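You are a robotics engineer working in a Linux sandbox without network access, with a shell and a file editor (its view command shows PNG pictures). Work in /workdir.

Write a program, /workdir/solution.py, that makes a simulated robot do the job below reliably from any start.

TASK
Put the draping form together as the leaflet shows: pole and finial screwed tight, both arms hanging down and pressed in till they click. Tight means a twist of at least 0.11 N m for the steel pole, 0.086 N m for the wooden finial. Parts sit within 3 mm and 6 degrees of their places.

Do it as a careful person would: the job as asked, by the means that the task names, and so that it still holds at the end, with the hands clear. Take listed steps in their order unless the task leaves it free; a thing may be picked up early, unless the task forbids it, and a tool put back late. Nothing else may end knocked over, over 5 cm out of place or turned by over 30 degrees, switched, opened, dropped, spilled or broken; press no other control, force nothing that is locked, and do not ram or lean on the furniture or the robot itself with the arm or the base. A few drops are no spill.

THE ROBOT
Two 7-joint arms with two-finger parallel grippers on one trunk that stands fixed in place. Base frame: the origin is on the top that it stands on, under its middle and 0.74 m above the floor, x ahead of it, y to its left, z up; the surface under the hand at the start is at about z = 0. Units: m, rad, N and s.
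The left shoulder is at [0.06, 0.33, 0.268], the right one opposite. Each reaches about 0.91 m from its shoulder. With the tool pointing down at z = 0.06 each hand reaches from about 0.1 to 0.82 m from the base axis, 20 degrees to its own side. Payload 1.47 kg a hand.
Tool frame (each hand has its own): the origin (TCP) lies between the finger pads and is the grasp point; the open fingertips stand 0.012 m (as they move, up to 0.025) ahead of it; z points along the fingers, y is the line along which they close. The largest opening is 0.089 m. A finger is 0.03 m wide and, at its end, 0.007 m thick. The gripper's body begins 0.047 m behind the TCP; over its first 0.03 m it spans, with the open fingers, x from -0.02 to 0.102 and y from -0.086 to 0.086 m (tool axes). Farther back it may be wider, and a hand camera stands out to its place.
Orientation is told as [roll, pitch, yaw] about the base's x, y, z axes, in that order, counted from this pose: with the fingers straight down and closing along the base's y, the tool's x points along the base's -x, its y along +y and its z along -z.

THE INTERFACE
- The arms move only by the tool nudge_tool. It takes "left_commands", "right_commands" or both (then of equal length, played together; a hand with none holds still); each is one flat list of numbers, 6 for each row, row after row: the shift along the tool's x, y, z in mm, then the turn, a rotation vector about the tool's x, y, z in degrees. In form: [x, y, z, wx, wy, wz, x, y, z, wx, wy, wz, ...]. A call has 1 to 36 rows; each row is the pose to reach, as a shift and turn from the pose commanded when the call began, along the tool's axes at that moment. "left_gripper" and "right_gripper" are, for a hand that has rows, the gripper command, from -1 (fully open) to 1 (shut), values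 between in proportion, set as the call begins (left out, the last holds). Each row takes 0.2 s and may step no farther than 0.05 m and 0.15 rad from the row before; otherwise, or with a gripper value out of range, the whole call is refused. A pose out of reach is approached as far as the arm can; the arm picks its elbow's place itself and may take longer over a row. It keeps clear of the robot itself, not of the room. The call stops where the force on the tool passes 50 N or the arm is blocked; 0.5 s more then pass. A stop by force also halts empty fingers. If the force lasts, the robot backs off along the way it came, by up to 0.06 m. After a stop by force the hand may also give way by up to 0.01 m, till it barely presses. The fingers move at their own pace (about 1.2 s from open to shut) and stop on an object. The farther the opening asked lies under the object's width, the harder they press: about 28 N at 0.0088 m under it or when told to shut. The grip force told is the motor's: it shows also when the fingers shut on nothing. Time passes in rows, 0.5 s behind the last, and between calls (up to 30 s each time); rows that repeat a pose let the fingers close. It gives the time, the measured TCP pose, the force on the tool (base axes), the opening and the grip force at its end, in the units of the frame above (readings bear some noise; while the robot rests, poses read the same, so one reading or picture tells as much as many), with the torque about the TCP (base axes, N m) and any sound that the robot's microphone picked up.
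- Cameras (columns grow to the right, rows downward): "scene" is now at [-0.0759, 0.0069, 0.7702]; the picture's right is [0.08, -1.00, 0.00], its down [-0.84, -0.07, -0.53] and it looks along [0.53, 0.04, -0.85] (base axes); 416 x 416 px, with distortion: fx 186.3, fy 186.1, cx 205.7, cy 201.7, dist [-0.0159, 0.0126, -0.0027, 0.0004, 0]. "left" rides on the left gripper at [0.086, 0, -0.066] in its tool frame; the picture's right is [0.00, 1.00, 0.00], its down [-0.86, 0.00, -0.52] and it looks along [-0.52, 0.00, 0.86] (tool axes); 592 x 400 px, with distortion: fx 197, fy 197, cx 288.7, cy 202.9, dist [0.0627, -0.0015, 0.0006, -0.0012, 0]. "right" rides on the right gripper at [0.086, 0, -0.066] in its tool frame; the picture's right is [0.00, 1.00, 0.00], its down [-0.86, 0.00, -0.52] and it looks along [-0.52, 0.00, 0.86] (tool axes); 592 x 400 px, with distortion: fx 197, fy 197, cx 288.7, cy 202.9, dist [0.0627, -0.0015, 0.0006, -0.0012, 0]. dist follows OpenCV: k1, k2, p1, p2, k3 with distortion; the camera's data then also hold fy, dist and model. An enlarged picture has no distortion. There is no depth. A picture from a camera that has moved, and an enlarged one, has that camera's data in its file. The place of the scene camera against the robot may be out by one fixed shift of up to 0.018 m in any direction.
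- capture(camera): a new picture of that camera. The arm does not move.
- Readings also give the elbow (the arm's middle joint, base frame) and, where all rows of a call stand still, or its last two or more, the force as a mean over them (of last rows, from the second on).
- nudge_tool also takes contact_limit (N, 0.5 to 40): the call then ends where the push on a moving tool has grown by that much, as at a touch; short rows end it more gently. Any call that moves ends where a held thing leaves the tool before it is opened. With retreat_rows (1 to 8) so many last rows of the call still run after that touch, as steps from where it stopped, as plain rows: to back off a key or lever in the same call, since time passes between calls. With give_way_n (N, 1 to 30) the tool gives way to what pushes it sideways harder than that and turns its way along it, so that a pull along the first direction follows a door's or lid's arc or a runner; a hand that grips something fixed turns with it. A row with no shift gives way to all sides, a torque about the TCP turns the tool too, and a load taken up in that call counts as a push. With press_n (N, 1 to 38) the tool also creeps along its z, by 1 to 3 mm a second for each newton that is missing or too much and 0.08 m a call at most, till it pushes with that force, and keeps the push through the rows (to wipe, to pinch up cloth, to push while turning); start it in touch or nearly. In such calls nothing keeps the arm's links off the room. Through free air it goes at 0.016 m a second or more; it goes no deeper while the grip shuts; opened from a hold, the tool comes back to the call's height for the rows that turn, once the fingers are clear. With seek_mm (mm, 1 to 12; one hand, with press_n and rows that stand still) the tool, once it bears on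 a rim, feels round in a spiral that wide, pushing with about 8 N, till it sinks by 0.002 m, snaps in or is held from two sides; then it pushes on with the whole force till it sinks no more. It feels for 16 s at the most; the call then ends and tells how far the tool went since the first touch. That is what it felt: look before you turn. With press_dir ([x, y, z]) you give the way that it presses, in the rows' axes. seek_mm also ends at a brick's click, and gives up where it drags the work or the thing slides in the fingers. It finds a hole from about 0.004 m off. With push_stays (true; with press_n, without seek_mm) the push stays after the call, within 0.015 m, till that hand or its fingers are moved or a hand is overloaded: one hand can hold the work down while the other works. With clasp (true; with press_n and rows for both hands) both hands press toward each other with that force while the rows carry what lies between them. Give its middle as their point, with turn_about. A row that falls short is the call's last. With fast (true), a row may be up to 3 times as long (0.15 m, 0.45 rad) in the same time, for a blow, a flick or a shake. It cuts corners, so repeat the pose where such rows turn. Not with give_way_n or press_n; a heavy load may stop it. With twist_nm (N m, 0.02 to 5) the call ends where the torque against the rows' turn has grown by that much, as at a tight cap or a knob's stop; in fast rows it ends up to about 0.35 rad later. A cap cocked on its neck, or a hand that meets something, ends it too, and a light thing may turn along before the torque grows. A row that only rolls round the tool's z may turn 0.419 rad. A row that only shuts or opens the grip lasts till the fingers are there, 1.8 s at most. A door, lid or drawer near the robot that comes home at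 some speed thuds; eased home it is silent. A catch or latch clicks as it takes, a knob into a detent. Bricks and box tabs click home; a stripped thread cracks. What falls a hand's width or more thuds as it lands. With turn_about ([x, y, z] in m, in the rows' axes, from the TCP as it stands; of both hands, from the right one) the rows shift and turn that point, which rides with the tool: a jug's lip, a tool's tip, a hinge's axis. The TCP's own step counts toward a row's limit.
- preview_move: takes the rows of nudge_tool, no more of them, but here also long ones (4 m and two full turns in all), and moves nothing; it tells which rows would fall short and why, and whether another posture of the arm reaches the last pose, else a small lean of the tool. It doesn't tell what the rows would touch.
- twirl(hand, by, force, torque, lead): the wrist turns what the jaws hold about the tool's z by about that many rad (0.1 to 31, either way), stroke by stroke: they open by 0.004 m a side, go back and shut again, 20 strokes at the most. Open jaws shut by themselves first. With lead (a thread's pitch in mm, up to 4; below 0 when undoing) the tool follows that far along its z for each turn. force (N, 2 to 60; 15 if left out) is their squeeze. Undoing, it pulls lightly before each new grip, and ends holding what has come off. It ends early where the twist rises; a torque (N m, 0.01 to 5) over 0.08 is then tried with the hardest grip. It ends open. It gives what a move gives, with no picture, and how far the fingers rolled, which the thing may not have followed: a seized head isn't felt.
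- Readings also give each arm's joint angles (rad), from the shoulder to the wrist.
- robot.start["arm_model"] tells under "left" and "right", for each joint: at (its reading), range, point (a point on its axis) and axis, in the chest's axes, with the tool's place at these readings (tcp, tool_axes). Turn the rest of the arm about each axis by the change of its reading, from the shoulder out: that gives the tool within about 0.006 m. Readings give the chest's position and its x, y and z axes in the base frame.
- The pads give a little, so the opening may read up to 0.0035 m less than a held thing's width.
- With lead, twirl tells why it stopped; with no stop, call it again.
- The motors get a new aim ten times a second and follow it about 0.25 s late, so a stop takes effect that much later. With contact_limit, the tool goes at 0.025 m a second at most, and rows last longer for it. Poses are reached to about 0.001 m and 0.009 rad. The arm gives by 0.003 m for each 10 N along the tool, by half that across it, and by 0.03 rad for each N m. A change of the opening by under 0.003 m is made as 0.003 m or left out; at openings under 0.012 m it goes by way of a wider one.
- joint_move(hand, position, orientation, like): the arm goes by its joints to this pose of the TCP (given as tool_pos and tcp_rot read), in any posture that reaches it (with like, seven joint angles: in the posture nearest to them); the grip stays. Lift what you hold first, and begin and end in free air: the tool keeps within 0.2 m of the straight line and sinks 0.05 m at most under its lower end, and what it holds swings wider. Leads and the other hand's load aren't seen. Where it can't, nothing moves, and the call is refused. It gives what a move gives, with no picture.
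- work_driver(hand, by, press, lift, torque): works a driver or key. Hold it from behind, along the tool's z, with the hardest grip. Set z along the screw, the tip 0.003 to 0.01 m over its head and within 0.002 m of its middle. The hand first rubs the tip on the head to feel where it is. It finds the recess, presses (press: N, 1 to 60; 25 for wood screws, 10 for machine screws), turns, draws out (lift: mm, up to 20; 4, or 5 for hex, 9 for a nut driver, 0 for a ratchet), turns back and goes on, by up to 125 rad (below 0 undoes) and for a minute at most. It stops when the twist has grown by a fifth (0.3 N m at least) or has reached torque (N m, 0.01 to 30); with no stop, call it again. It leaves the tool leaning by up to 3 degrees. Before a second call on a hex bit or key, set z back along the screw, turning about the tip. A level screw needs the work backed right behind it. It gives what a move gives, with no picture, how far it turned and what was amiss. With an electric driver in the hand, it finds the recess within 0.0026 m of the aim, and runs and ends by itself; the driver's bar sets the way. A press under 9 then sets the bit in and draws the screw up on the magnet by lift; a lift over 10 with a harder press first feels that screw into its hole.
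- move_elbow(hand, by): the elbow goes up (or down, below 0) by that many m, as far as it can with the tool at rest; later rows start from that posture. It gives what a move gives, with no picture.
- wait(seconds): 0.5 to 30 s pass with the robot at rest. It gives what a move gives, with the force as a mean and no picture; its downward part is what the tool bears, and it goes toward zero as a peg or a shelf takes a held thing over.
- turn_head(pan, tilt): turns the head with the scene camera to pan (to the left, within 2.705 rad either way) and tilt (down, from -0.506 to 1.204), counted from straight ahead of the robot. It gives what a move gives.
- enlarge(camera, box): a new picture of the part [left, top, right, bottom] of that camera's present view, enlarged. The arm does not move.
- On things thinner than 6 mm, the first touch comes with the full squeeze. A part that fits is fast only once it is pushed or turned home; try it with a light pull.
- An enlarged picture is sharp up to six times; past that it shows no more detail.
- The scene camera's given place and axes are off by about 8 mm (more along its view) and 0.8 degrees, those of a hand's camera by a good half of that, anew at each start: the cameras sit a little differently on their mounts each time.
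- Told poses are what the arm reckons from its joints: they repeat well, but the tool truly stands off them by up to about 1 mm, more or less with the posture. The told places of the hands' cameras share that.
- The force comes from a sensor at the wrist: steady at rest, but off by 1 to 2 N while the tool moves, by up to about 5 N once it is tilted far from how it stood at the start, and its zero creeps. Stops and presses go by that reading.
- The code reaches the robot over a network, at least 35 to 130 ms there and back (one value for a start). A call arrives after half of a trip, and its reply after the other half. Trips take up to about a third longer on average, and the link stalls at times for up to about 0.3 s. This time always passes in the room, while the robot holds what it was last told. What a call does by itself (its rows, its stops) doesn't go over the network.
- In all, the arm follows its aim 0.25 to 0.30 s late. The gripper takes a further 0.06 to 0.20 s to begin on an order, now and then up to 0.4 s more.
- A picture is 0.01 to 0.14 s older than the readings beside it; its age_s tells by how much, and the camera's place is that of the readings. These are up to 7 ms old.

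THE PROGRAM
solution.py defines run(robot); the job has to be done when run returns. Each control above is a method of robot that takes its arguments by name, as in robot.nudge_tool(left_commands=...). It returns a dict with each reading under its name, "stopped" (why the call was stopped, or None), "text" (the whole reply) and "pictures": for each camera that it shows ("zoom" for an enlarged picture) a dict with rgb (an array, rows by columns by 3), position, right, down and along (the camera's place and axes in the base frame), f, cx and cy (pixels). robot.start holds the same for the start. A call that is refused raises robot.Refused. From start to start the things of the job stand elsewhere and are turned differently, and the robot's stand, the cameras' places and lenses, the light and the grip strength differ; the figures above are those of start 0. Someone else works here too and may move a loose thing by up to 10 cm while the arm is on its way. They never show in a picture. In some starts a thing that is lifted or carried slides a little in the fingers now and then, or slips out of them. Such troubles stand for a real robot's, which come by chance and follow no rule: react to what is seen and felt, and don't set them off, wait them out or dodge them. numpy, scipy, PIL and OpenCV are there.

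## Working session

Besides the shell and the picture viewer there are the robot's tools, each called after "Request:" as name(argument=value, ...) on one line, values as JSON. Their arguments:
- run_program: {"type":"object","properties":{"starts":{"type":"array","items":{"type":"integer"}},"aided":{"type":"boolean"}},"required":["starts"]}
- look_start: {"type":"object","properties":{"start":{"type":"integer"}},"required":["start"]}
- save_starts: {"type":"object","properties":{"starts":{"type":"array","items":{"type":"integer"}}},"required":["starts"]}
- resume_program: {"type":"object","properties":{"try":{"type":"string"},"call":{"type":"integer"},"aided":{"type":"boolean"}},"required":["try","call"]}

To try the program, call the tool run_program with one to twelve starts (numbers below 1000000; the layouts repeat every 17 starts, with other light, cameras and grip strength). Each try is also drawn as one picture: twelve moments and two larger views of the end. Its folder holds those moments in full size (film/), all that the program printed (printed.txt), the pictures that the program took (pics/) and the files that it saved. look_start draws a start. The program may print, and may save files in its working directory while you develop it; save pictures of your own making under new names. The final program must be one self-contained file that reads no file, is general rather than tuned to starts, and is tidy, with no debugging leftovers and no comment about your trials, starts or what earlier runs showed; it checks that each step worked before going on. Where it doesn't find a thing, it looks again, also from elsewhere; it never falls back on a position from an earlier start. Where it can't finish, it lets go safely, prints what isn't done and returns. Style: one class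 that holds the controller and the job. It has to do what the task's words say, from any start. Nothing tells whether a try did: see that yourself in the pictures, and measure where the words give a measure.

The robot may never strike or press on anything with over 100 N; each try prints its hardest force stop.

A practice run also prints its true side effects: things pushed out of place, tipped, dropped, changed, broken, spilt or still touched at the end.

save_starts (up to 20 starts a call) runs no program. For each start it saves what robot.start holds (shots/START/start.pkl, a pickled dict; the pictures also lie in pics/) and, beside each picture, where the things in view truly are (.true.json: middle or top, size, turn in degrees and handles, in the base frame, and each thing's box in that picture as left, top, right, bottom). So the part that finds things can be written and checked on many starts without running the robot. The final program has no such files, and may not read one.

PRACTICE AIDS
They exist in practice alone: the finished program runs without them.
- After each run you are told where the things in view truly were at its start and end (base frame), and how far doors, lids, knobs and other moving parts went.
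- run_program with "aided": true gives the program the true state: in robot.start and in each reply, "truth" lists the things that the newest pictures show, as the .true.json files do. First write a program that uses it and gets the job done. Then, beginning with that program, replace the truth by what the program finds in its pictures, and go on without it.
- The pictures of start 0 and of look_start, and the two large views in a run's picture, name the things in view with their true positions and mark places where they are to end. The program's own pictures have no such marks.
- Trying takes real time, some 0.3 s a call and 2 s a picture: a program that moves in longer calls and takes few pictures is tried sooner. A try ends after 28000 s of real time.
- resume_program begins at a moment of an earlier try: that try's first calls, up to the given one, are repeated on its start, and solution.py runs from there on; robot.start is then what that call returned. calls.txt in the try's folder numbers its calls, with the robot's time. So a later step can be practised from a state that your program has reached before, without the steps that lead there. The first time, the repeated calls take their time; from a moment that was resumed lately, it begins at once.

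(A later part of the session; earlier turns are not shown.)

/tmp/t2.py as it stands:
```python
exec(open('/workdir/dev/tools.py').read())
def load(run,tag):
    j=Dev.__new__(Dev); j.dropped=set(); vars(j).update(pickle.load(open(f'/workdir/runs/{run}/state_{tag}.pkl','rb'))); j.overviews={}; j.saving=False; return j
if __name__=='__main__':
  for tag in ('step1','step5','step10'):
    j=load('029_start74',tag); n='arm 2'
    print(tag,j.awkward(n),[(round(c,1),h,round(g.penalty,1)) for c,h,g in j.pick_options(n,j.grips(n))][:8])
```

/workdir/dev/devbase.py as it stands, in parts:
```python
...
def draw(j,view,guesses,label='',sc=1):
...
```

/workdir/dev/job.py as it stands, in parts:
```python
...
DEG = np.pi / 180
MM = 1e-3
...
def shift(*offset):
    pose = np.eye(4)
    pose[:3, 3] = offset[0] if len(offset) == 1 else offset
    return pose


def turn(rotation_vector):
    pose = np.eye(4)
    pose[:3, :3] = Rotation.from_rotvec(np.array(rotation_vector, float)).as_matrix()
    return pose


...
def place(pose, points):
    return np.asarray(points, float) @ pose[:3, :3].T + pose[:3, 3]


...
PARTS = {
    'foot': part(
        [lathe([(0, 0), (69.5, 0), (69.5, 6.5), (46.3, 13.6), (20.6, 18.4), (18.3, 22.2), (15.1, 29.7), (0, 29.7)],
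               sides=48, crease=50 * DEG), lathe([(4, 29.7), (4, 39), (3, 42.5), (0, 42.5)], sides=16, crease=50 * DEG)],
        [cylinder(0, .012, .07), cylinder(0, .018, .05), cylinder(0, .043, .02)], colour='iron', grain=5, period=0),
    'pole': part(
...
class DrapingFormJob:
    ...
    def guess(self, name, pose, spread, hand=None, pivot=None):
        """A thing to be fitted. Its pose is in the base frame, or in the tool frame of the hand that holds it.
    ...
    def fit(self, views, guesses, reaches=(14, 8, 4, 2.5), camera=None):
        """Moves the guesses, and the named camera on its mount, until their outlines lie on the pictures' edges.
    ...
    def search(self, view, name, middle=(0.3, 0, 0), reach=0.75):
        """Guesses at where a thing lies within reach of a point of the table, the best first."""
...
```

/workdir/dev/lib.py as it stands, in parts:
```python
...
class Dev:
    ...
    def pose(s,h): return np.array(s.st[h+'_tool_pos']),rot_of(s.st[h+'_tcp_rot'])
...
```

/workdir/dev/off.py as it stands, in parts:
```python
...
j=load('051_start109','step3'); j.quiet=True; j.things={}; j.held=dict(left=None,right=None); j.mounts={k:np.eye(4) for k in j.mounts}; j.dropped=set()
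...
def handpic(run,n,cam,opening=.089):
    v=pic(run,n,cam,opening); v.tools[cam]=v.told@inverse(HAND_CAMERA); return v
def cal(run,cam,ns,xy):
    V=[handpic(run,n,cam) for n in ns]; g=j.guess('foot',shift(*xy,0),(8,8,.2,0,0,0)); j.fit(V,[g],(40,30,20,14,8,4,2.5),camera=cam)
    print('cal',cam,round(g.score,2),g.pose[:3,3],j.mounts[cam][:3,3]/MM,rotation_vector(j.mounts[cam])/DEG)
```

```bash
cd /workdir; ls runs | grep -E "^05|^06" | tr '\n' ' '; for r in 045_start103 045_start101; do grep -h "twirl\| form \|collar\|trued\|lowered pole" runs/$r/log.txt | head -22 | cut -c1-230; done; sed -n '/^class/,$p' dev/devbase.py | head -80; cat dev/x4.py
```

```text
050_start99 051_start102 051_start104 051_start105 051_start106 051_start107 051_start109 052_start109 053_start106 054_start110 054_start111 054_start113 054_start114 054_start115 054_start116 055_start110 056_start110 057_start110 058_start110 059_start110 060_start117 060_start118 060_start119 060_start120 060_start121 060_start122 061_start109 062_start123 062_start124 062_start125 062_start126 062_start127 [358 #259 c59] lowered pole True 4.118 [0.50 -0.80 1.60] [0 0] [1.65 -0.26]
[369 #261 c59] twirl None 1.606 [0.2828 0.1281 0.2252] [0.66 0.14 0.49 1.90 -0.09 1.11 2.00] 0.016 [-0.1 0.1 0.3]
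[381 #263 c59] twirl None 1.606 [0.2831 0.1275 0.2245] [0.67 0.15 0.48 1.89 -0.09 1.13 2.00] 0.016 [0 0.5 -0.2]
[394 #265 c59] twirl None 1.606 [0.2833 0.1277 0.2247] [0.67 0.15 0.48 1.89 -0.09 1.12 2.00] 0.016 [0.2 0.6 -0.2]
[406 #267 c59] twirl None 1.606 [0.283 0.1284 0.2248] [0.68 0.14 0.47 1.90 -0.09 1.11 2.00] 0.016 [0.4 0.4 0.1]
[418 #269 c59] twirl None 1.606 [0.2836 0.1276 0.2236] [0.68 0.15 0.46 1.89 -0.08 1.12 1.99] 0.016 [0.6 0.9 0]
[431 #271 c59] twirl None 1.606 [0.2843 0.1264 0.224] [0.68 0.14 0.46 1.90 -0.09 1.11 1.99] 0.016 [0.2 0.8 -0.1]
[444 #273 c59] twirl None 1.606 [0.2848 0.1273 0.2236] [0.69 0.15 0.46 1.89 -0.09 1.11 2.00] 0.0173 [0.2 0.2 -0.1]
[457 #275 c59] twirl None 1.606 [0.2853 0.1272 0.2234] [0.69 0.15 0.45 1.89 -0.08 1.12 1.99] 0.0167 [-0.1 0.3 -0.5]
[469 #277 c59] twirl None 1.606 [0.2845 0.1269 0.2227] [0.69 0.15 0.45 1.90 -0.09 1.11 2.00] 0.016 [-0.2 0.1 0]
[483 #279 c59] twirl None 1.606 [0.2848 0.127 0.2231] [0.69 0.15 0.45 1.89 -0.08 1.11 1.99] 0.016 [-0.3 0.2 0]
[496 #281 c59] twirl None 1.606 [0.2852 0.127 0.2226] [0.69 0.15 0.45 1.89 -0.09 1.11 2.00] 0.016 [0.3 0.5 -0.1]
[517 #283 c59] twirl the twist at the wrist rose to the torque asked for 1.082 [0.2892 0.1238 0.2203] [0.66 0.15 0.47 1.90 -0.08 1.11 1.56] 0.0173 [0 0.6 0]
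[523 #287 c59] form 0.918 334 [6.78 0.16 -0.00]
[538 #299 c61] form 0.8774 300 [-1.51 -0.28 -0.06]
[558 #316 c61] collar 10 [0 0 0.1003 0.1102 0.1435 0.1563 0.1325 0.0715 0.0371 0.0262 0.0376 0.061 0.1702 0.1751] [1.20 3.20 -0.10]
[934 #573 c109] twirl None 1.606 [0.2853 0.1214 0.4639] [1.19 -0.48 -0.28 1.78 -0.13 1.84 -2.09] 0.0389 [-0.8 -0.3 -0.1]
[946 #575 c109] twirl None 1.606 [0.2871 0.1221 0.4638] [0.99 -0.46 -0.16 1.78 -0.07 1.82 -2.16] 0.0389 [-0.7 -0.3 -0.1]
[958 #577 c109] twirl None 1.606 [0.2858 0.1228 0.463] [0.90 -0.46 -0.09 1.79 -0.05 1.82 -2.20] 0.0389 [-0.5 -0.4 0]
[970 #579 c109] twirl None 1.606 [0.2863 0.1221 0.4631] [0.89 -0.46 -0.09 1.78 -0.04 1.82 -2.20] 0.0389 [-0.6 -0.4 0.1]
[982 #581 c109] twirl None 1.606 [0.2868 0.1222 0.4629] [0.87 -0.46 -0.08 1.79 -0.04 1.81 -2.21] 0.0389 [-0.8 -0.4 -0.1]
[994 #583 c109] twirl None 1.606 [0.286 0.1221 0.4628] [0.86 -0.46 -0.07 1.79 -0.04 1.81 -2.21] 0.0389 [-0.7 -0.4 0]
[279 #197 c53] lowered pole True 6.081 [2.60 -0.10 -0.80] [0 0] [1.99 0.09]
[287 #198 c53] twirl None 1.606 [0.1692 0.087 0.2255] [1.15 -0.73 0.01 2.66 -0.00 1.21 -0.19] 0.016 [-0.2 0.1 0]
[298 #200 c53] twirl None 1.606 [0.1695 0.087 0.2259] [1.02 -0.74 0.11 2.67 0.08 1.21 -0.26] 0.016 [-0.3 0 -0.2]
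[309 #202 c53] twirl None 1.606 [0.1693 0.0877 0.2253] [0.94 -0.75 0.18 2.66 0.12 1.22 -0.31] 0.016 [0.1 0.1 -0.3]
[323 #204 c53] twirl None 1.606 [0.1696 0.0881 0.2248] [0.89 -0.76 0.23 2.67 0.15 1.22 -0.34] 0.016 [0 0.1 -0.2]
[335 #206 c53] twirl None 1.606 [0.17 0.0889 0.2246] [0.89 -0.75 0.22 2.67 0.15 1.23 -0.34] 0.016 [0 0.3 -0.2]
[346 #208 c53] twirl None 1.606 [0.1702 0.0895 0.2246] [0.89 -0.76 0.22 2.67 0.15 1.22 -0.34] 0.016 [-0.2 0.2 0]
[358 #210 c53] twirl None 1.606 [0.17 0.0902 0.2241] [0.89 -0.76 0.22 2.67 0.15 1.22 -0.34] 0.016 [-0.1 -0.1 -0.1]
[369 #212 c53] twirl None 1.606 [0.1698 0.0897 0.2238] [0.89 -0.76 0.22 2.67 0.15 1.22 -0.34] 0.016 [0 0.1 -0.2]
[381 #214 c53] twirl None 1.606 [0.1698 0.0902 0.2235] [0.89 -0.76 0.23 2.67 0.15 1.22 -0.34] 0.016 [-0.3 0 -0.1]
[392 #216 c53] twirl None 1.606 [0.17 0.0898 0.2227] [0.88 -0.75 0.22 2.67 0.15 1.22 -0.34] 0.0173 [-0.1 0 0.1]
[403 #218 c53] twirl None 1.606 [0.1713 0.0903 0.2234] [0.88 -0.76 0.22 2.67 0.15 1.22 -0.35] 0.016 [-0.2 -0.1 -0.1]
[423 #220 c53] twirl the twist at the wrist rose to the torque asked for 1.082 [0.1704 0.0896 0.2212] [0.82 -0.77 0.28 2.68 0.20 1.22 -0.12] 0.016 [-0.4 0.1 -0.1]
[429 #224 c54] form 0.8366 335 [-0.04 4.53 0.04]
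[447 #238 c56] form 0.6833 288 [-0.3421 0.8805 0.0872]
[456 #245 c56] collar 32 [0 0 0.1063 0.1138 0.0836 0.1538 0.162] [-0.6 0.2 -0.4]
[802 #503 c106] twirl None 1.606 [0.17 0.0916 0.4629] [0.83 -0.60 0.17 1.87 0.09 1.87 -0.59] 0.0387 [-0.1 -0.1 -0.1]
[813 #505 c106] twirl None 1.606 [0.1691 0.0915 0.4629] [0.79 -0.61 0.19 1.87 0.11 1.87 -0.62] 0.0387 [-0.1 0 -0.1]
[825 #507 c106] twirl None 1.606 [0.1698 0.0908 0.4623] [0.79 -0.61 0.20 1.88 0.11 1.87 -0.62] 0.0387 [0 0.3 0]
[837 #509 c106] twirl None 1.606 [0.1694 0.0919 0.4619] [0.78 -0.60 0.20 1.87 0.12 1.88 -0.62] 0.0387 [-0.2 0 0]
[848 #511 c106] twirl None 1.606 [0.1706 0.0912 0.462] [0.78 -0.61 0.20 1.88 0.11 1.86 -0.62] 0.0387 [-0.2 -0.1 -0.1]
[860 #513 c106] twirl None 1.606 [0.1694 0.0907 0.462] [0.78 -0.61 0.20 1.88 0.12 1.87 -0.62] 0.0387 [-0.1 0 -0.2]
class Dev(DrapingFormJob):
    calls=0; fits=0; saving=True; quiet=False
    def note(self,*w):
        if not w: return
        line='[%.0f #%d c%.0f] '%(self.now['time_s'],self.calls,time.process_time())+' '.join(fmt(x) for x in w)
        if self.saving: open('log.txt','a').write(line+'\n')
        if not self.quiet: print(line)
    def call(self,control,**a):
        r=super().call(control,**a); self.calls+=1
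        if self.saving: open('replies.txt','a').write('#%d %s %s\n%s\n'%(self.calls,control,{k:v for k,v in a.items() if 'commands' not in k},r['text']))
        return r
    def fit(self,views,guesses,*a,**k):
        super().fit(views,guesses,*a,**k)
        if self.saving and not self.searching:
            self.fits+=1
            for i,v in enumerate(views):
                cv2.imwrite('fit_%04d_%03d_%d.jpg'%(self.calls,self.fits,i),draw(self,v,guesses,'#%d '%self.calls+' '.join('%s %.2f'%(g.names[0],g.score) for g in guesses)))
    searching=False
    def best_fit(self,views,guesses,*a,**k):
        s,self.searching=self.searching,True
        try: g=super().best_fit(views,guesses,*a,**k)
        finally: self.searching=s
        if self.saving and not s:
            self.fits+=1; cv2.imwrite('fit_%04d_%03d_b.jpg'%(self.calls,self.fits),draw(self,views[0],[g],'#%d best %s %.2f'%(self.calls,g.names[0],g.score)))
        return g
    def record(self,v):
        if self.saving:
            w={k:x for k,x in vars(v).items() if k not in('rgb','tints','slopes')}; w['jpg']=cv2.imencode('.jpg',v.rgb,[cv2.IMWRITE_JPEG_QUALITY,96,cv2.IMWRITE_JPEG_SAMPLING_FACTOR,cv2.IMWRITE_JPEG_SAMPLING_FACTOR_444])[1]
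            pickle.dump((w,{k:x for k,x in vars(self).items() if k in('things','mounts','held','now','form','table','walls','arms','lost')}),open('rec_%04d.pkl'%self.calls,'wb'))
        return v
    def zoom(self,*a,**k): return self.record(super().zoom(*a,**k))
    def panorama(self,*a,**k): return self.record(super().panorama(*a,**k))
    def search(self,view,name,*a,**k):
        self.searching=True
        try: G=super().search(view,name,*a,**k)
        finally: self.searching=False
        if self.saving:
            self.fits+=1; cv2.imwrite('fit_%04d_%03d_s.jpg'%(self.calls,self.fits),draw(self,view,G[:1],'#%d search %s '%(self.calls,name)+' '.join('%.2f'%g.merit for g in G[:4])))
        return G
    def confirmed(self,view,name):
        self.searching=True
        try: return super().confirmed(view,name)
        finally: self.searching=False
    def mark(self,tag):
        self.note('MARK',tag)
        if self.saving: pickle.dump({k:v for k,v in vars(self).items() if k not in('robot','overviews','until')},open('state_%s.pkl'%tag,'wb'))
        if tag==self.until: raise StopIteration
    until=None
    def part(self,first,last=None):
        self.quiet=True; self.until='step%s'%last
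        try: self.work(first)
        except StopIteration: print('reached',self.until)
        except Exception: self.note(traceback.format_exc()); print(traceback.format_exc()[-900:])
    @classmethod
    def restore(cls,robot,blob):
        j=cls.__new__(cls); j.dropped=set(); j.girths=dict(left=.005,right=.005); vars(j).update(pickle.loads(zlib.decompress(base64.b64decode(blob)))); j.robot=robot; j.overviews={}
        j.now.update({k:v for k,v in robot.start.items() if k!='pictures'}); return j
    def load_truth(self):
        k=0
        for t in self.now['truth']:
            n=NAMES[t['name']]
            if n=='arm': k+=1; n='arm %d'%k
            z=t['foot_top_z'][0] if n=='pole' else t['centre'][2] if n=='finial' else 0
            self.things[n]=shift(t['centre'][0],t['centre'][1],z)@turn(Z*t['yaw']*DEG)@(LYING_ARM if n[:3]=='arm' else np.eye(4))
        L=self.things['leaflet']
        self.walls=[box((-2,.13,0),(2,1,2),L),box((.9,-2,0),(2,2,2),L)]
    def from_truth(self,name):
        self.capture('scene')
        t=[t for t in self.now['truth'] if NAMES[t['name']]==name][0]
        self.things[name]=shift(t['centre'][0],t['centre'][1],0)@turn(Z*t['yaw']*DEG)
        if name=='finial':
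            c=np.array(t['centre']); h='left' if c[1]>self.things['foot'][1,3] else 'right'; self.park(OTHER[h])
            vs=[self.look_at(h,c,.035,self.lookouts(c,[.2],[60*DEG,75*DEG],AROUND),[name])]; G=[]; s=self.saving; self.saving=False
            for a in AROUND[::2]:
                T=self.resting(name,turn(Z*a)@turn(Y*t['tilt']*DEG),c); G.append(self.guess(name,T,(4,4,.5,3,3,15),pivot=shift(c))); self.fit(vs,G[-1:],(30,20,14,8,4,2.5))
            self.saving=s; g=max(G,key=lambda g:g.score); self.note('finial',g.score,g.pose[:3,2]); self.things[name]=g.pose
    cap=14
    def persist(self,label,step,attempts=14): return super().persist(label,step,self.cap)
def run(robot):
    j=Dev.restore(robot,STATE); j.cap=6; j.trim=np.zeros(3); j.berths={h:(j.tool(h),j.joints(h)) for h in HANDS}; j.aims={h:j.tool(h) for h in HANDS}
    j.part(j.stage+1,12)
```

```bash
cd /workdir; cat dev/t24.py | head -40; python3 - <<'E'
import glob,re,numpy as np,collections
D=collections.defaultdict(list); R=[]
for f in glob.glob('runs/0[45]*/log.txt'):
    for l in open(f):
        m=re.search(r'line up (\w+) ([\d.]+) (\d+) \[(.*?)\] ([\d.]+) (\d+) \[(.*?)\]',l)
        if m: D[m[1]].append((float(m[2]),float(m[5]),int(m[6]),np.linalg.norm([float(x) for x in m[7].split()])))
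        m=re.search(r'refresh ([\d.]+) (\d+) \[(.*?)\]',l)
        if m: R.append((float(m[1]),int(m[2]),np.linalg.norm([float(x) for x in m[3].split()])))
for k,v in D.items(): print(k,len(v),'load',np.percentile(np.array(v)[:,0],[0,5,25,50]).round(2),'base',np.percentile(np.array(v)[:,1],[0,5,25,50]).round(2),'count',np.percentile(np.array(v)[:,2],[0,5,50]),'shift',np.percentile(np.array(v)[:,3],[50,95,100]).round(1))
R=np.array(R); print(len(R),np.percentile(R[:,0],[0,1,5,25,50]).round(2),np.percentile(R[:,2],[50,90,95,99,100]).round(1))
E
```

```text
exec(open('dev/t18.py').read().split("if __name__")[0])
for tag,k,v,h in C[3:]:
    name,hold=k.held[h]
    if np.linalg.norm(hold[:3,3])<.04: continue
    a=k.best_fit([v],k.slips(h,(0,.004),[0]))
    b=k.best_fit([v],k.slips(h,(0,.004),[0])+k.misreadings(h))
    k.held[h]=name,hold@LIMB@shift(0,0,-.151)@turn(X*np.pi)@turn(Z*1.0)@turn(Y*.05)@inverse(LIMB)
    c=k.best_fit([v],k.slips(h,(0,.004),[0])+k.misreadings(h))
    print(tag,'%.2f | %.2f | reversed prior %.2f'%(a.score,b.score,c.score),np.round(err(a.pose,b.pose),1),np.round(err(a.pose,c.pose),1))
pole 38 load [0.59 0.78 0.87 0.89] base [0.91 0.93 0.97 0.99] count [481.   486.25 497.5 ] shift [0.3 1.2 1.5]
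ring 57 load [0.6  0.67 0.71 0.83] base [0.55 0.75 0.87 0.9 ] count [164.  169.8 227. ] shift [0.7 2.4 3. ]
cage 38 load [0.51 0.57 0.74 0.77] base [0.55 0.64 0.76 0.84] count [131.  134.7 238. ] shift [0.6 2.  2.7]
torso 38 load [0.54 0.56 0.61 0.64] base [0.58 0.62 0.66 0.7 ] count [552.   573.35 687.  ] shift [0.5 2.1 2.6]
plate 34 load [0.73 0.73 0.78 0.81] base [0.69 0.69 0.73 0.76] count [376.  387.2 477. ] shift [0.7 2.1 2.3]
finial 35 load [0.4  0.87 0.96 0.99] base [0.26 0.67 0.69 0.75] count [597.  611.3 694. ] shift [0.8 2.2 2.4]
334 [0.25 0.48 0.51 0.76 0.83] [1.5 3.2 3.8 4.9 5.8]
```

```bash
cd /workdir; cat > dev/t27.py <<'E'
exec(open('dev/off.py').read())
run='062_start126'
cal(run,'left',(37,41,45,49,53,58,61),(.35,.102)); cal(run,'right',(70,78,81,85,88,92,97),(.35,.102))
j.things={'foot':shift(.347,.1,0)}; j.form=['foot']; j.dropped={'ring'}; j.table=turn(Z*-np.pi/2)@shift(0,.3,0)
ims=[]
for ns,xy in (((798,802),(.45,.27)),((892,),(.45,.26)),((983,),(.45,.26)),((1092,),(.45,.26)),((1109,1113),(.45,.26)),((1128,1132),(.45,.26)),((1099,),(.45,.26)),((1118,),(.45,.26))):
    V=[handpic(run,n,'left') for n in ns]; G=[]
    j.things['ring']=shift(*xy,0)
    for v,reach in zip(V,(.12,.04)):
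        S=j.search(v,'ring',np.r_[xy,0],reach)[:4]; print(ns,[('%.2f'%g.merit,'%.2f'%g.score,np.round(g.pose[:3,3]/MM).tolist(),np.round(g.pose[:3,2],2).tolist()) for g in S[:3]]); G+=[g for g in S if g.merit>.2]
        ims.append(draw(j,v,S[:1],str(ns)))
    for g in G: j.fit(V,[g],(30,20,14,8,4,2.5)); print('   ','%.2f %.2f'%(g.score,g.worst),np.round(g.pose[:3,3]/MM),np.round(g.pose[:3,2],2))
ims=[cv2.resize(i,(474,320)) for i in ims]; ims+=[ims[0]*0]*(-len(ims)%3)
cv2.imwrite('/tmp/a.png',np.vstack([np.hstack(ims[i:i+3]) for i in range(0,len(ims),3)]))
E
python3 - < dev/t27.py
```

```text
cal left 0.83 [0.3468 0.1028 0.    ] [1.6583 0.7001 1.1484] [-0.421  -0.1464  0.1583]
cal right 0.85 [ 0.3481  0.103  -0.0002] [-1.241   3.3714 -8.1464] [ 0.1887  0.3143 -0.1553]
(798, 802) [('0.42', '0.68', [573.0, 251.0, 27.0], [-0.94, 0.33, 0.08]), ('0.40', '0.53', [440.0, 264.0, 27.0], [1.0, -0.01, 0.09]), ('0.37', '0.67', [555.0, 252.0, 27.0], [1.0, -0.03, 0.07])]
(798, 802) [('0.41', '0.59', [457.0, 261.0, 29.0], [-1.0, 0.01, -0.1]), ('0.31', '0.43', [437.0, 262.0, 25.0], [0.96, -0.14, 0.23]), ('0.22', '0.34', [437.0, 260.0, 28.0], [0.99, 0.15, -0.0])]
    0.60 0.60 [574. 251.  26.] [-0.95  0.27  0.18]
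    0.33 0.30 [437. 261.  28.] [ 0.99  0.13 -0.03]
    0.60 0.60 [554. 252.  27.] [ 0.99 -0.12  0.05]
    0.55 0.59 [565. 256.  27.] [-0.96 -0.26  0.05]
    0.49 0.29 [457. 261.  29.] [-0.99  0.   -0.1 ]
    0.38 0.23 [437. 263.  25.] [ 0.96 -0.13  0.24]
    0.30 0.22 [437. 260.  28.] [ 0.99  0.12 -0.03]
(892,) [('0.42', '0.71', [572.0, 268.0, 27.0], [-0.9, 0.42, 0.07]), ('0.36', '0.62', [556.0, 282.0, 27.0], [0.87, -0.49, 0.04]), ('0.33', '0.53', [457.0, 257.0, 27.0], [-0.93, -0.36, 0.05])]
    0.66 0.66 [568. 264.  26.] [-0.93  0.35  0.12]
    0.73 0.73 [559. 284.  28.] [ 0.76 -0.65  0.01]
    0.49 0.49 [457. 261.  27.] [-0.96 -0.28  0.03]
    0.54 0.54 [438. 259.  28.] [1.   0.05 0.02]
(983,) [('0.46', '0.78', [572.0, 268.0, 27.0], [-0.9, 0.42, 0.07]), ('0.44', '0.73', [558.0, 283.0, 28.0], [0.76, -0.65, -0.0]), ('0.33', '0.55', [556.0, 286.0, 27.0], [0.95, -0.29, 0.05])]
    0.67 0.67 [568. 264.  26.] [-0.93  0.35  0.13]
    0.81 0.81 [558. 283.  28.] [ 0.75 -0.66 -0.03]
    0.67 0.67 [557. 287.  27.] [ 0.93 -0.37  0.03]
    0.66 0.66 [458. 261.  28.] [-1.   -0.01 -0.05]
(1092,) [('0.45', '0.75', [576.0, 272.0, 27.0], [-0.98, 0.18, 0.09]), ('0.39', '0.54', [435.0, 261.0, 27.0], [1.0, 0.07, 0.04]), ('0.38', '0.63', [556.0, 274.0, 27.0], [0.97, -0.22, 0.04])]
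    0.66 0.66 [573. 269.  26.] [-0.98  0.18  0.12]
    0.53 0.53 [435. 261.  27.] [1.   0.05 0.03]
    0.62 0.62 [554. 272.  28.] [ 1.   -0.08 -0.03]
    0.63 0.63 [458. 262.  28.] [-1.   -0.    0.01]
(1109, 1113) [('0.46', '0.60', [442.0, 263.0, 27.0], [1.0, 0.01, 0.07]), ('0.36', '0.47', [462.0, 263.0, 27.0], [-0.99, -0.1, 0.06]), ('0.31', '0.42', [442.0, 258.0, 27.0], [0.91, 0.4, 0.07])]
(1109, 1113) [('0.41', '0.57', [454.0, 261.0, 28.0], [-1.0, 0.07, -0.07]), ('0.27', '0.39', [436.0, 261.0, 28.0], [1.0, 0.01, 0.01]), ('0.27', '0.31', [459.0, 268.0, -0.0], [0.0, 0.0, 1.0])]
    0.37 0.21 [437. 262.  27.] [1.   0.03 0.03]
    0.44 0.44 [458. 263.  27.] [-0.99 -0.08  0.07]
    0.37 0.34 [440. 260.  28.] [ 0.98  0.2  -0.04]
    0.30 0.28 [438. 267.  27.] [ 0.92 -0.39  0.07]
    0.41 0.12 [455. 262.  28.] [-1.    0.02 -0.09]
    0.35 0.23 [437. 261.  27.] [1.   0.02 0.02]
    0.27 0.19 [459. 268.  -0.] [0. 0. 1.]
    0.29 0.27 [456. 264.  28.] [-0.97 -0.24 -0.02]
(1128, 1132) [('0.43', '0.57', [442.0, 263.0, 27.0], [1.0, -0.0, 0.07]), ('0.37', '0.43', [445.0, 263.0, 24.0], [0.0, 0.0, -1.0]), ('0.33', '0.43', [441.0, 267.0, 27.0], [0.92, -0.39, 0.07])]
(1128, 1132) [('0.39', '0.53', [454.0, 261.0, 28.0], [-0.99, 0.08, -0.06]), ('0.31', '0.36', [459.0, 269.0, 0.0], [0.0, 0.0, 1.0]), ('0.25', '0.36', [435.0, 263.0, 28.0], [1.0, -0.07, 0.02])]
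    0.37 0.18 [437. 262.  27.] [1.   0.04 0.03]
    0.27 0.20 [447. 263.  24.] [ 0.  0. -1.]
    0.30 0.28 [439. 267.  27.] [ 0.92 -0.4   0.03]
    0.41 0.40 [457. 263.  26.] [-0.99 -0.11  0.08]
    0.38 0.11 [455. 262.  28.] [-1.    0.02 -0.09]
    0.27 0.17 [460. 269.  -0.] [0. 0. 1.]
    0.39 0.23 [437. 262.  27.] [1.   0.03 0.02]
    0.28 0.27 [456. 264.  27.] [-0.97 -0.25 -0.01]
(1099,) [('0.31', '0.40', [439.0, 262.0, 27.0], [1.0, 0.02, 0.02]), ('0.24', '0.32', [440.0, 266.0, 27.0], [0.94, -0.32, 0.1]), ('0.20', '0.23', [439.0, 262.0, -0.0], [0.0, 0.0, 1.0])]
    0.41 0.41 [439. 262.  27.] [1.   0.02 0.02]
    0.28 0.28 [439. 266.  26.] [ 0.94 -0.31  0.14]
    0.22 0.22 [439. 261.  -0.] [0. 0. 1.]
(1118,) [('0.38', '0.53', [458.0, 263.0, 28.0], [-1.0, -0.02, -0.08]), ('0.29', '0.39', [439.0, 263.0, 27.0], [1.0, 0.01, 0.02]), ('0.22', '0.30', [441.0, 267.0, 26.0], [0.93, -0.35, 0.14])]
    0.56 0.56 [458. 263.  28.] [-1.   -0.02 -0.08]
    0.43 0.43 [439. 262.  27.] [1.   0.01 0.02]
    0.28 0.28 [440. 266.  26.] [ 0.94 -0.29  0.18]
    0.29 0.29 [442. 258.  26.] [0.89 0.41 0.21]
```

View /tmp/a.png

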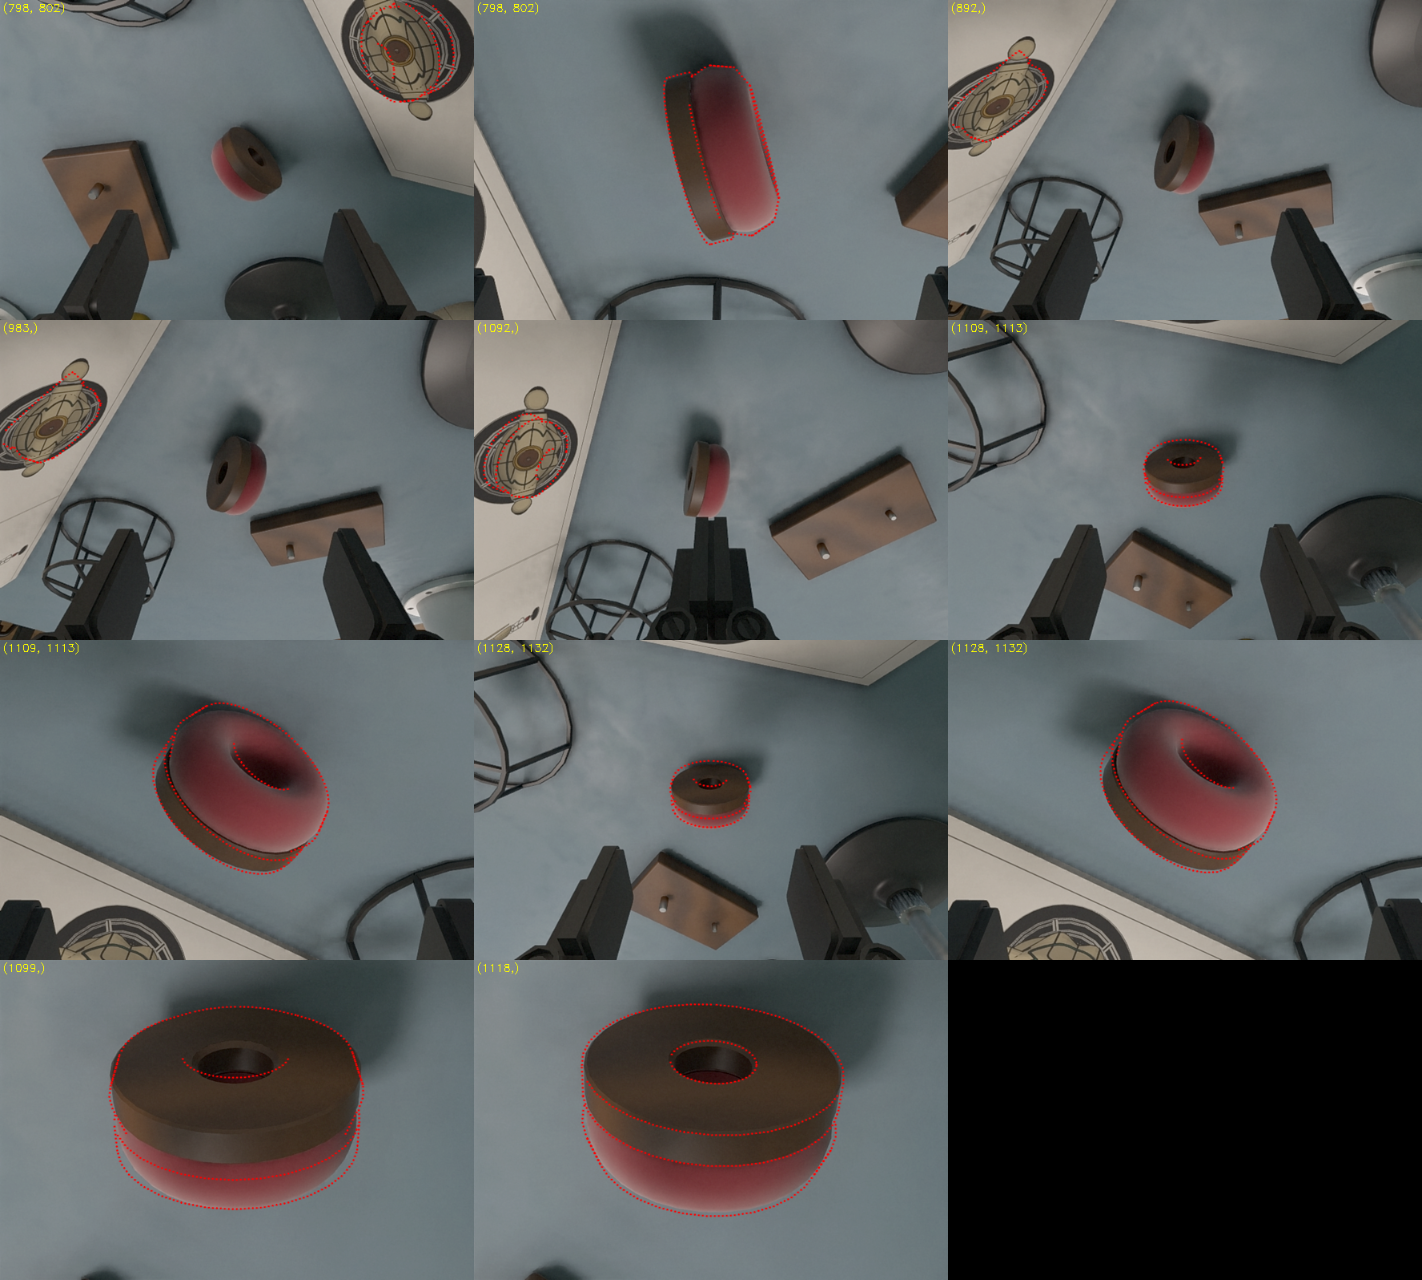

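Request:
save_starts(starts=[126])

```text
shots/126: start.pkl, pics/000_scene.true.json, pics/000_right.true.json, pics/000_left.true.json
```

```bash
cd /workdir; cat dev/ed.py; cat /tmp/t2.py | head -40; cat src/10_class.py
```

```text
def sub(path, old, new, count=1):
    path='/workdir/src/'+path if '/' not in path else path
    s=open(path).read()
    assert old in s, (path, old)
    open(path,'w').write(s.replace(old,new) if count==0 else s.replace(old,new,count))
def cut(path, start, end, new):
    path='/workdir/src/'+path if '/' not in path else path
    s=open(path).read()
    a=s.index(start); b=s.index(end,a) if end else len(s)
    open(path,'w').write(s[:a]+new+s[b:])
exec(open('/workdir/dev/tools.py').read())
def load(run,tag):
    j=Dev.__new__(Dev); j.dropped=set(); vars(j).update(pickle.load(open(f'/workdir/runs/{run}/state_{tag}.pkl','rb'))); j.overviews={}; j.saving=False; return j
if __name__=='__main__':
  for tag in ('step1','step5','step10'):
    j=load('029_start74',tag); n='arm 2'
    print(tag,j.awkward(n),[(round(c,1),h,round(g.penalty,1)) for c,h,g in j.pick_options(n,j.grips(n))][:8])

class Setback(Exception):
    """A step did not work out as it should."""


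class DrapingFormJob:
    """Sees, plans and moves both arms to put the draping form together."""

    def __init__(self, robot):
        self.robot = robot
        self.now = {key: value for key, value in robot.start.items() if key != 'pictures'}
        self.random = np.random.default_rng(0)
        self.arms = {hand: self.read_arm(hand) for hand in HANDS}
        self.aims = {hand: self.tool(hand) for hand in HANDS}
        self.mounts = {camera: np.eye(4) for camera in (*HANDS, 'scene')}
        self.lenses = dict(robot.start['pictures'])
        self.things = {}
        self.form = ['foot']
        self.held = {hand: None for hand in HANDS}
        self.girths = {hand: 0.0 for hand in HANDS}
        self.table = np.eye(4)
        self.walls = []
        self.lost = set()
        self.dropped = set()
        self.overviews = {}
        self.hints = {hand: self.joints(hand) for hand in HANDS}
        self.pressing = None
        self.trim = np.zeros(3)
        self.berths = {hand: (self.tool(hand), self.joints(hand)) for hand in HANDS}
        self.shunned = {hand: [] for hand in HANDS}

    def note(self, *words):
        pass

    @staticmethod
    def kind(name):
        return PARTS[name.split()[0]]
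```

```bash
cd /workdir; python3 - <<'E'
import json
for t in json.load(open('shots/126/pics/000_scene.true.json')): print({k:v for k,v in t.items() if k in('name','centre','yaw','size','middle')})
E
cat > dev/t28.py <<'E'
exec(open('dev/off.py').read())
run='062_start126'
cal(run,'left',(37,41,45,49,53,58,61),(.35,.102))
j.things={}; j.form=['foot']; j.dropped={'ring'}
V=[handpic(run,n,'left',.07) for n in (798,802,1109,1113,1128,1132,1099,1118,892,983)]
g=j.guess('ring',shift(.458,.263,.027)@turn(Z*np.pi)@turn(Y*86.5*DEG),(4,4,4,5,5,5)); j.fit(V,[g],(20,14,8,4,2.5))
print(g.score,g.worst,g.pose[:3,3],g.pose[:3,2],place(g.pose,PARTS['ring'].middle),place(g.pose,PARTS['ring'].points)[:,2].min())
ims=[cv2.resize(draw(j,v,[g],''),(474,320)) for v in V[:9]]
cv2.imwrite('/tmp/a.png',np.vstack([np.hstack(ims[i:i+3]) for i in range(0,len(ims),3)]))
E
python3 - < dev/t28.py
```

```text
cal left 0.83 [0.3468 0.1028 0.    ] [1.6583 0.7001 1.1484] [-0.421  -0.1464  0.1583]
0.6744927108680805 0.4554715682246123 [0.457  0.2629 0.0253] [-0.9959 -0.0176 -0.0884] [0.4449 0.2627 0.0243] -0.0032220498218075606Traceback (most recent call last):
  File "<stdin>", line 2, in <module>
AttributeError: 'str' object has no attribute 'items'
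```

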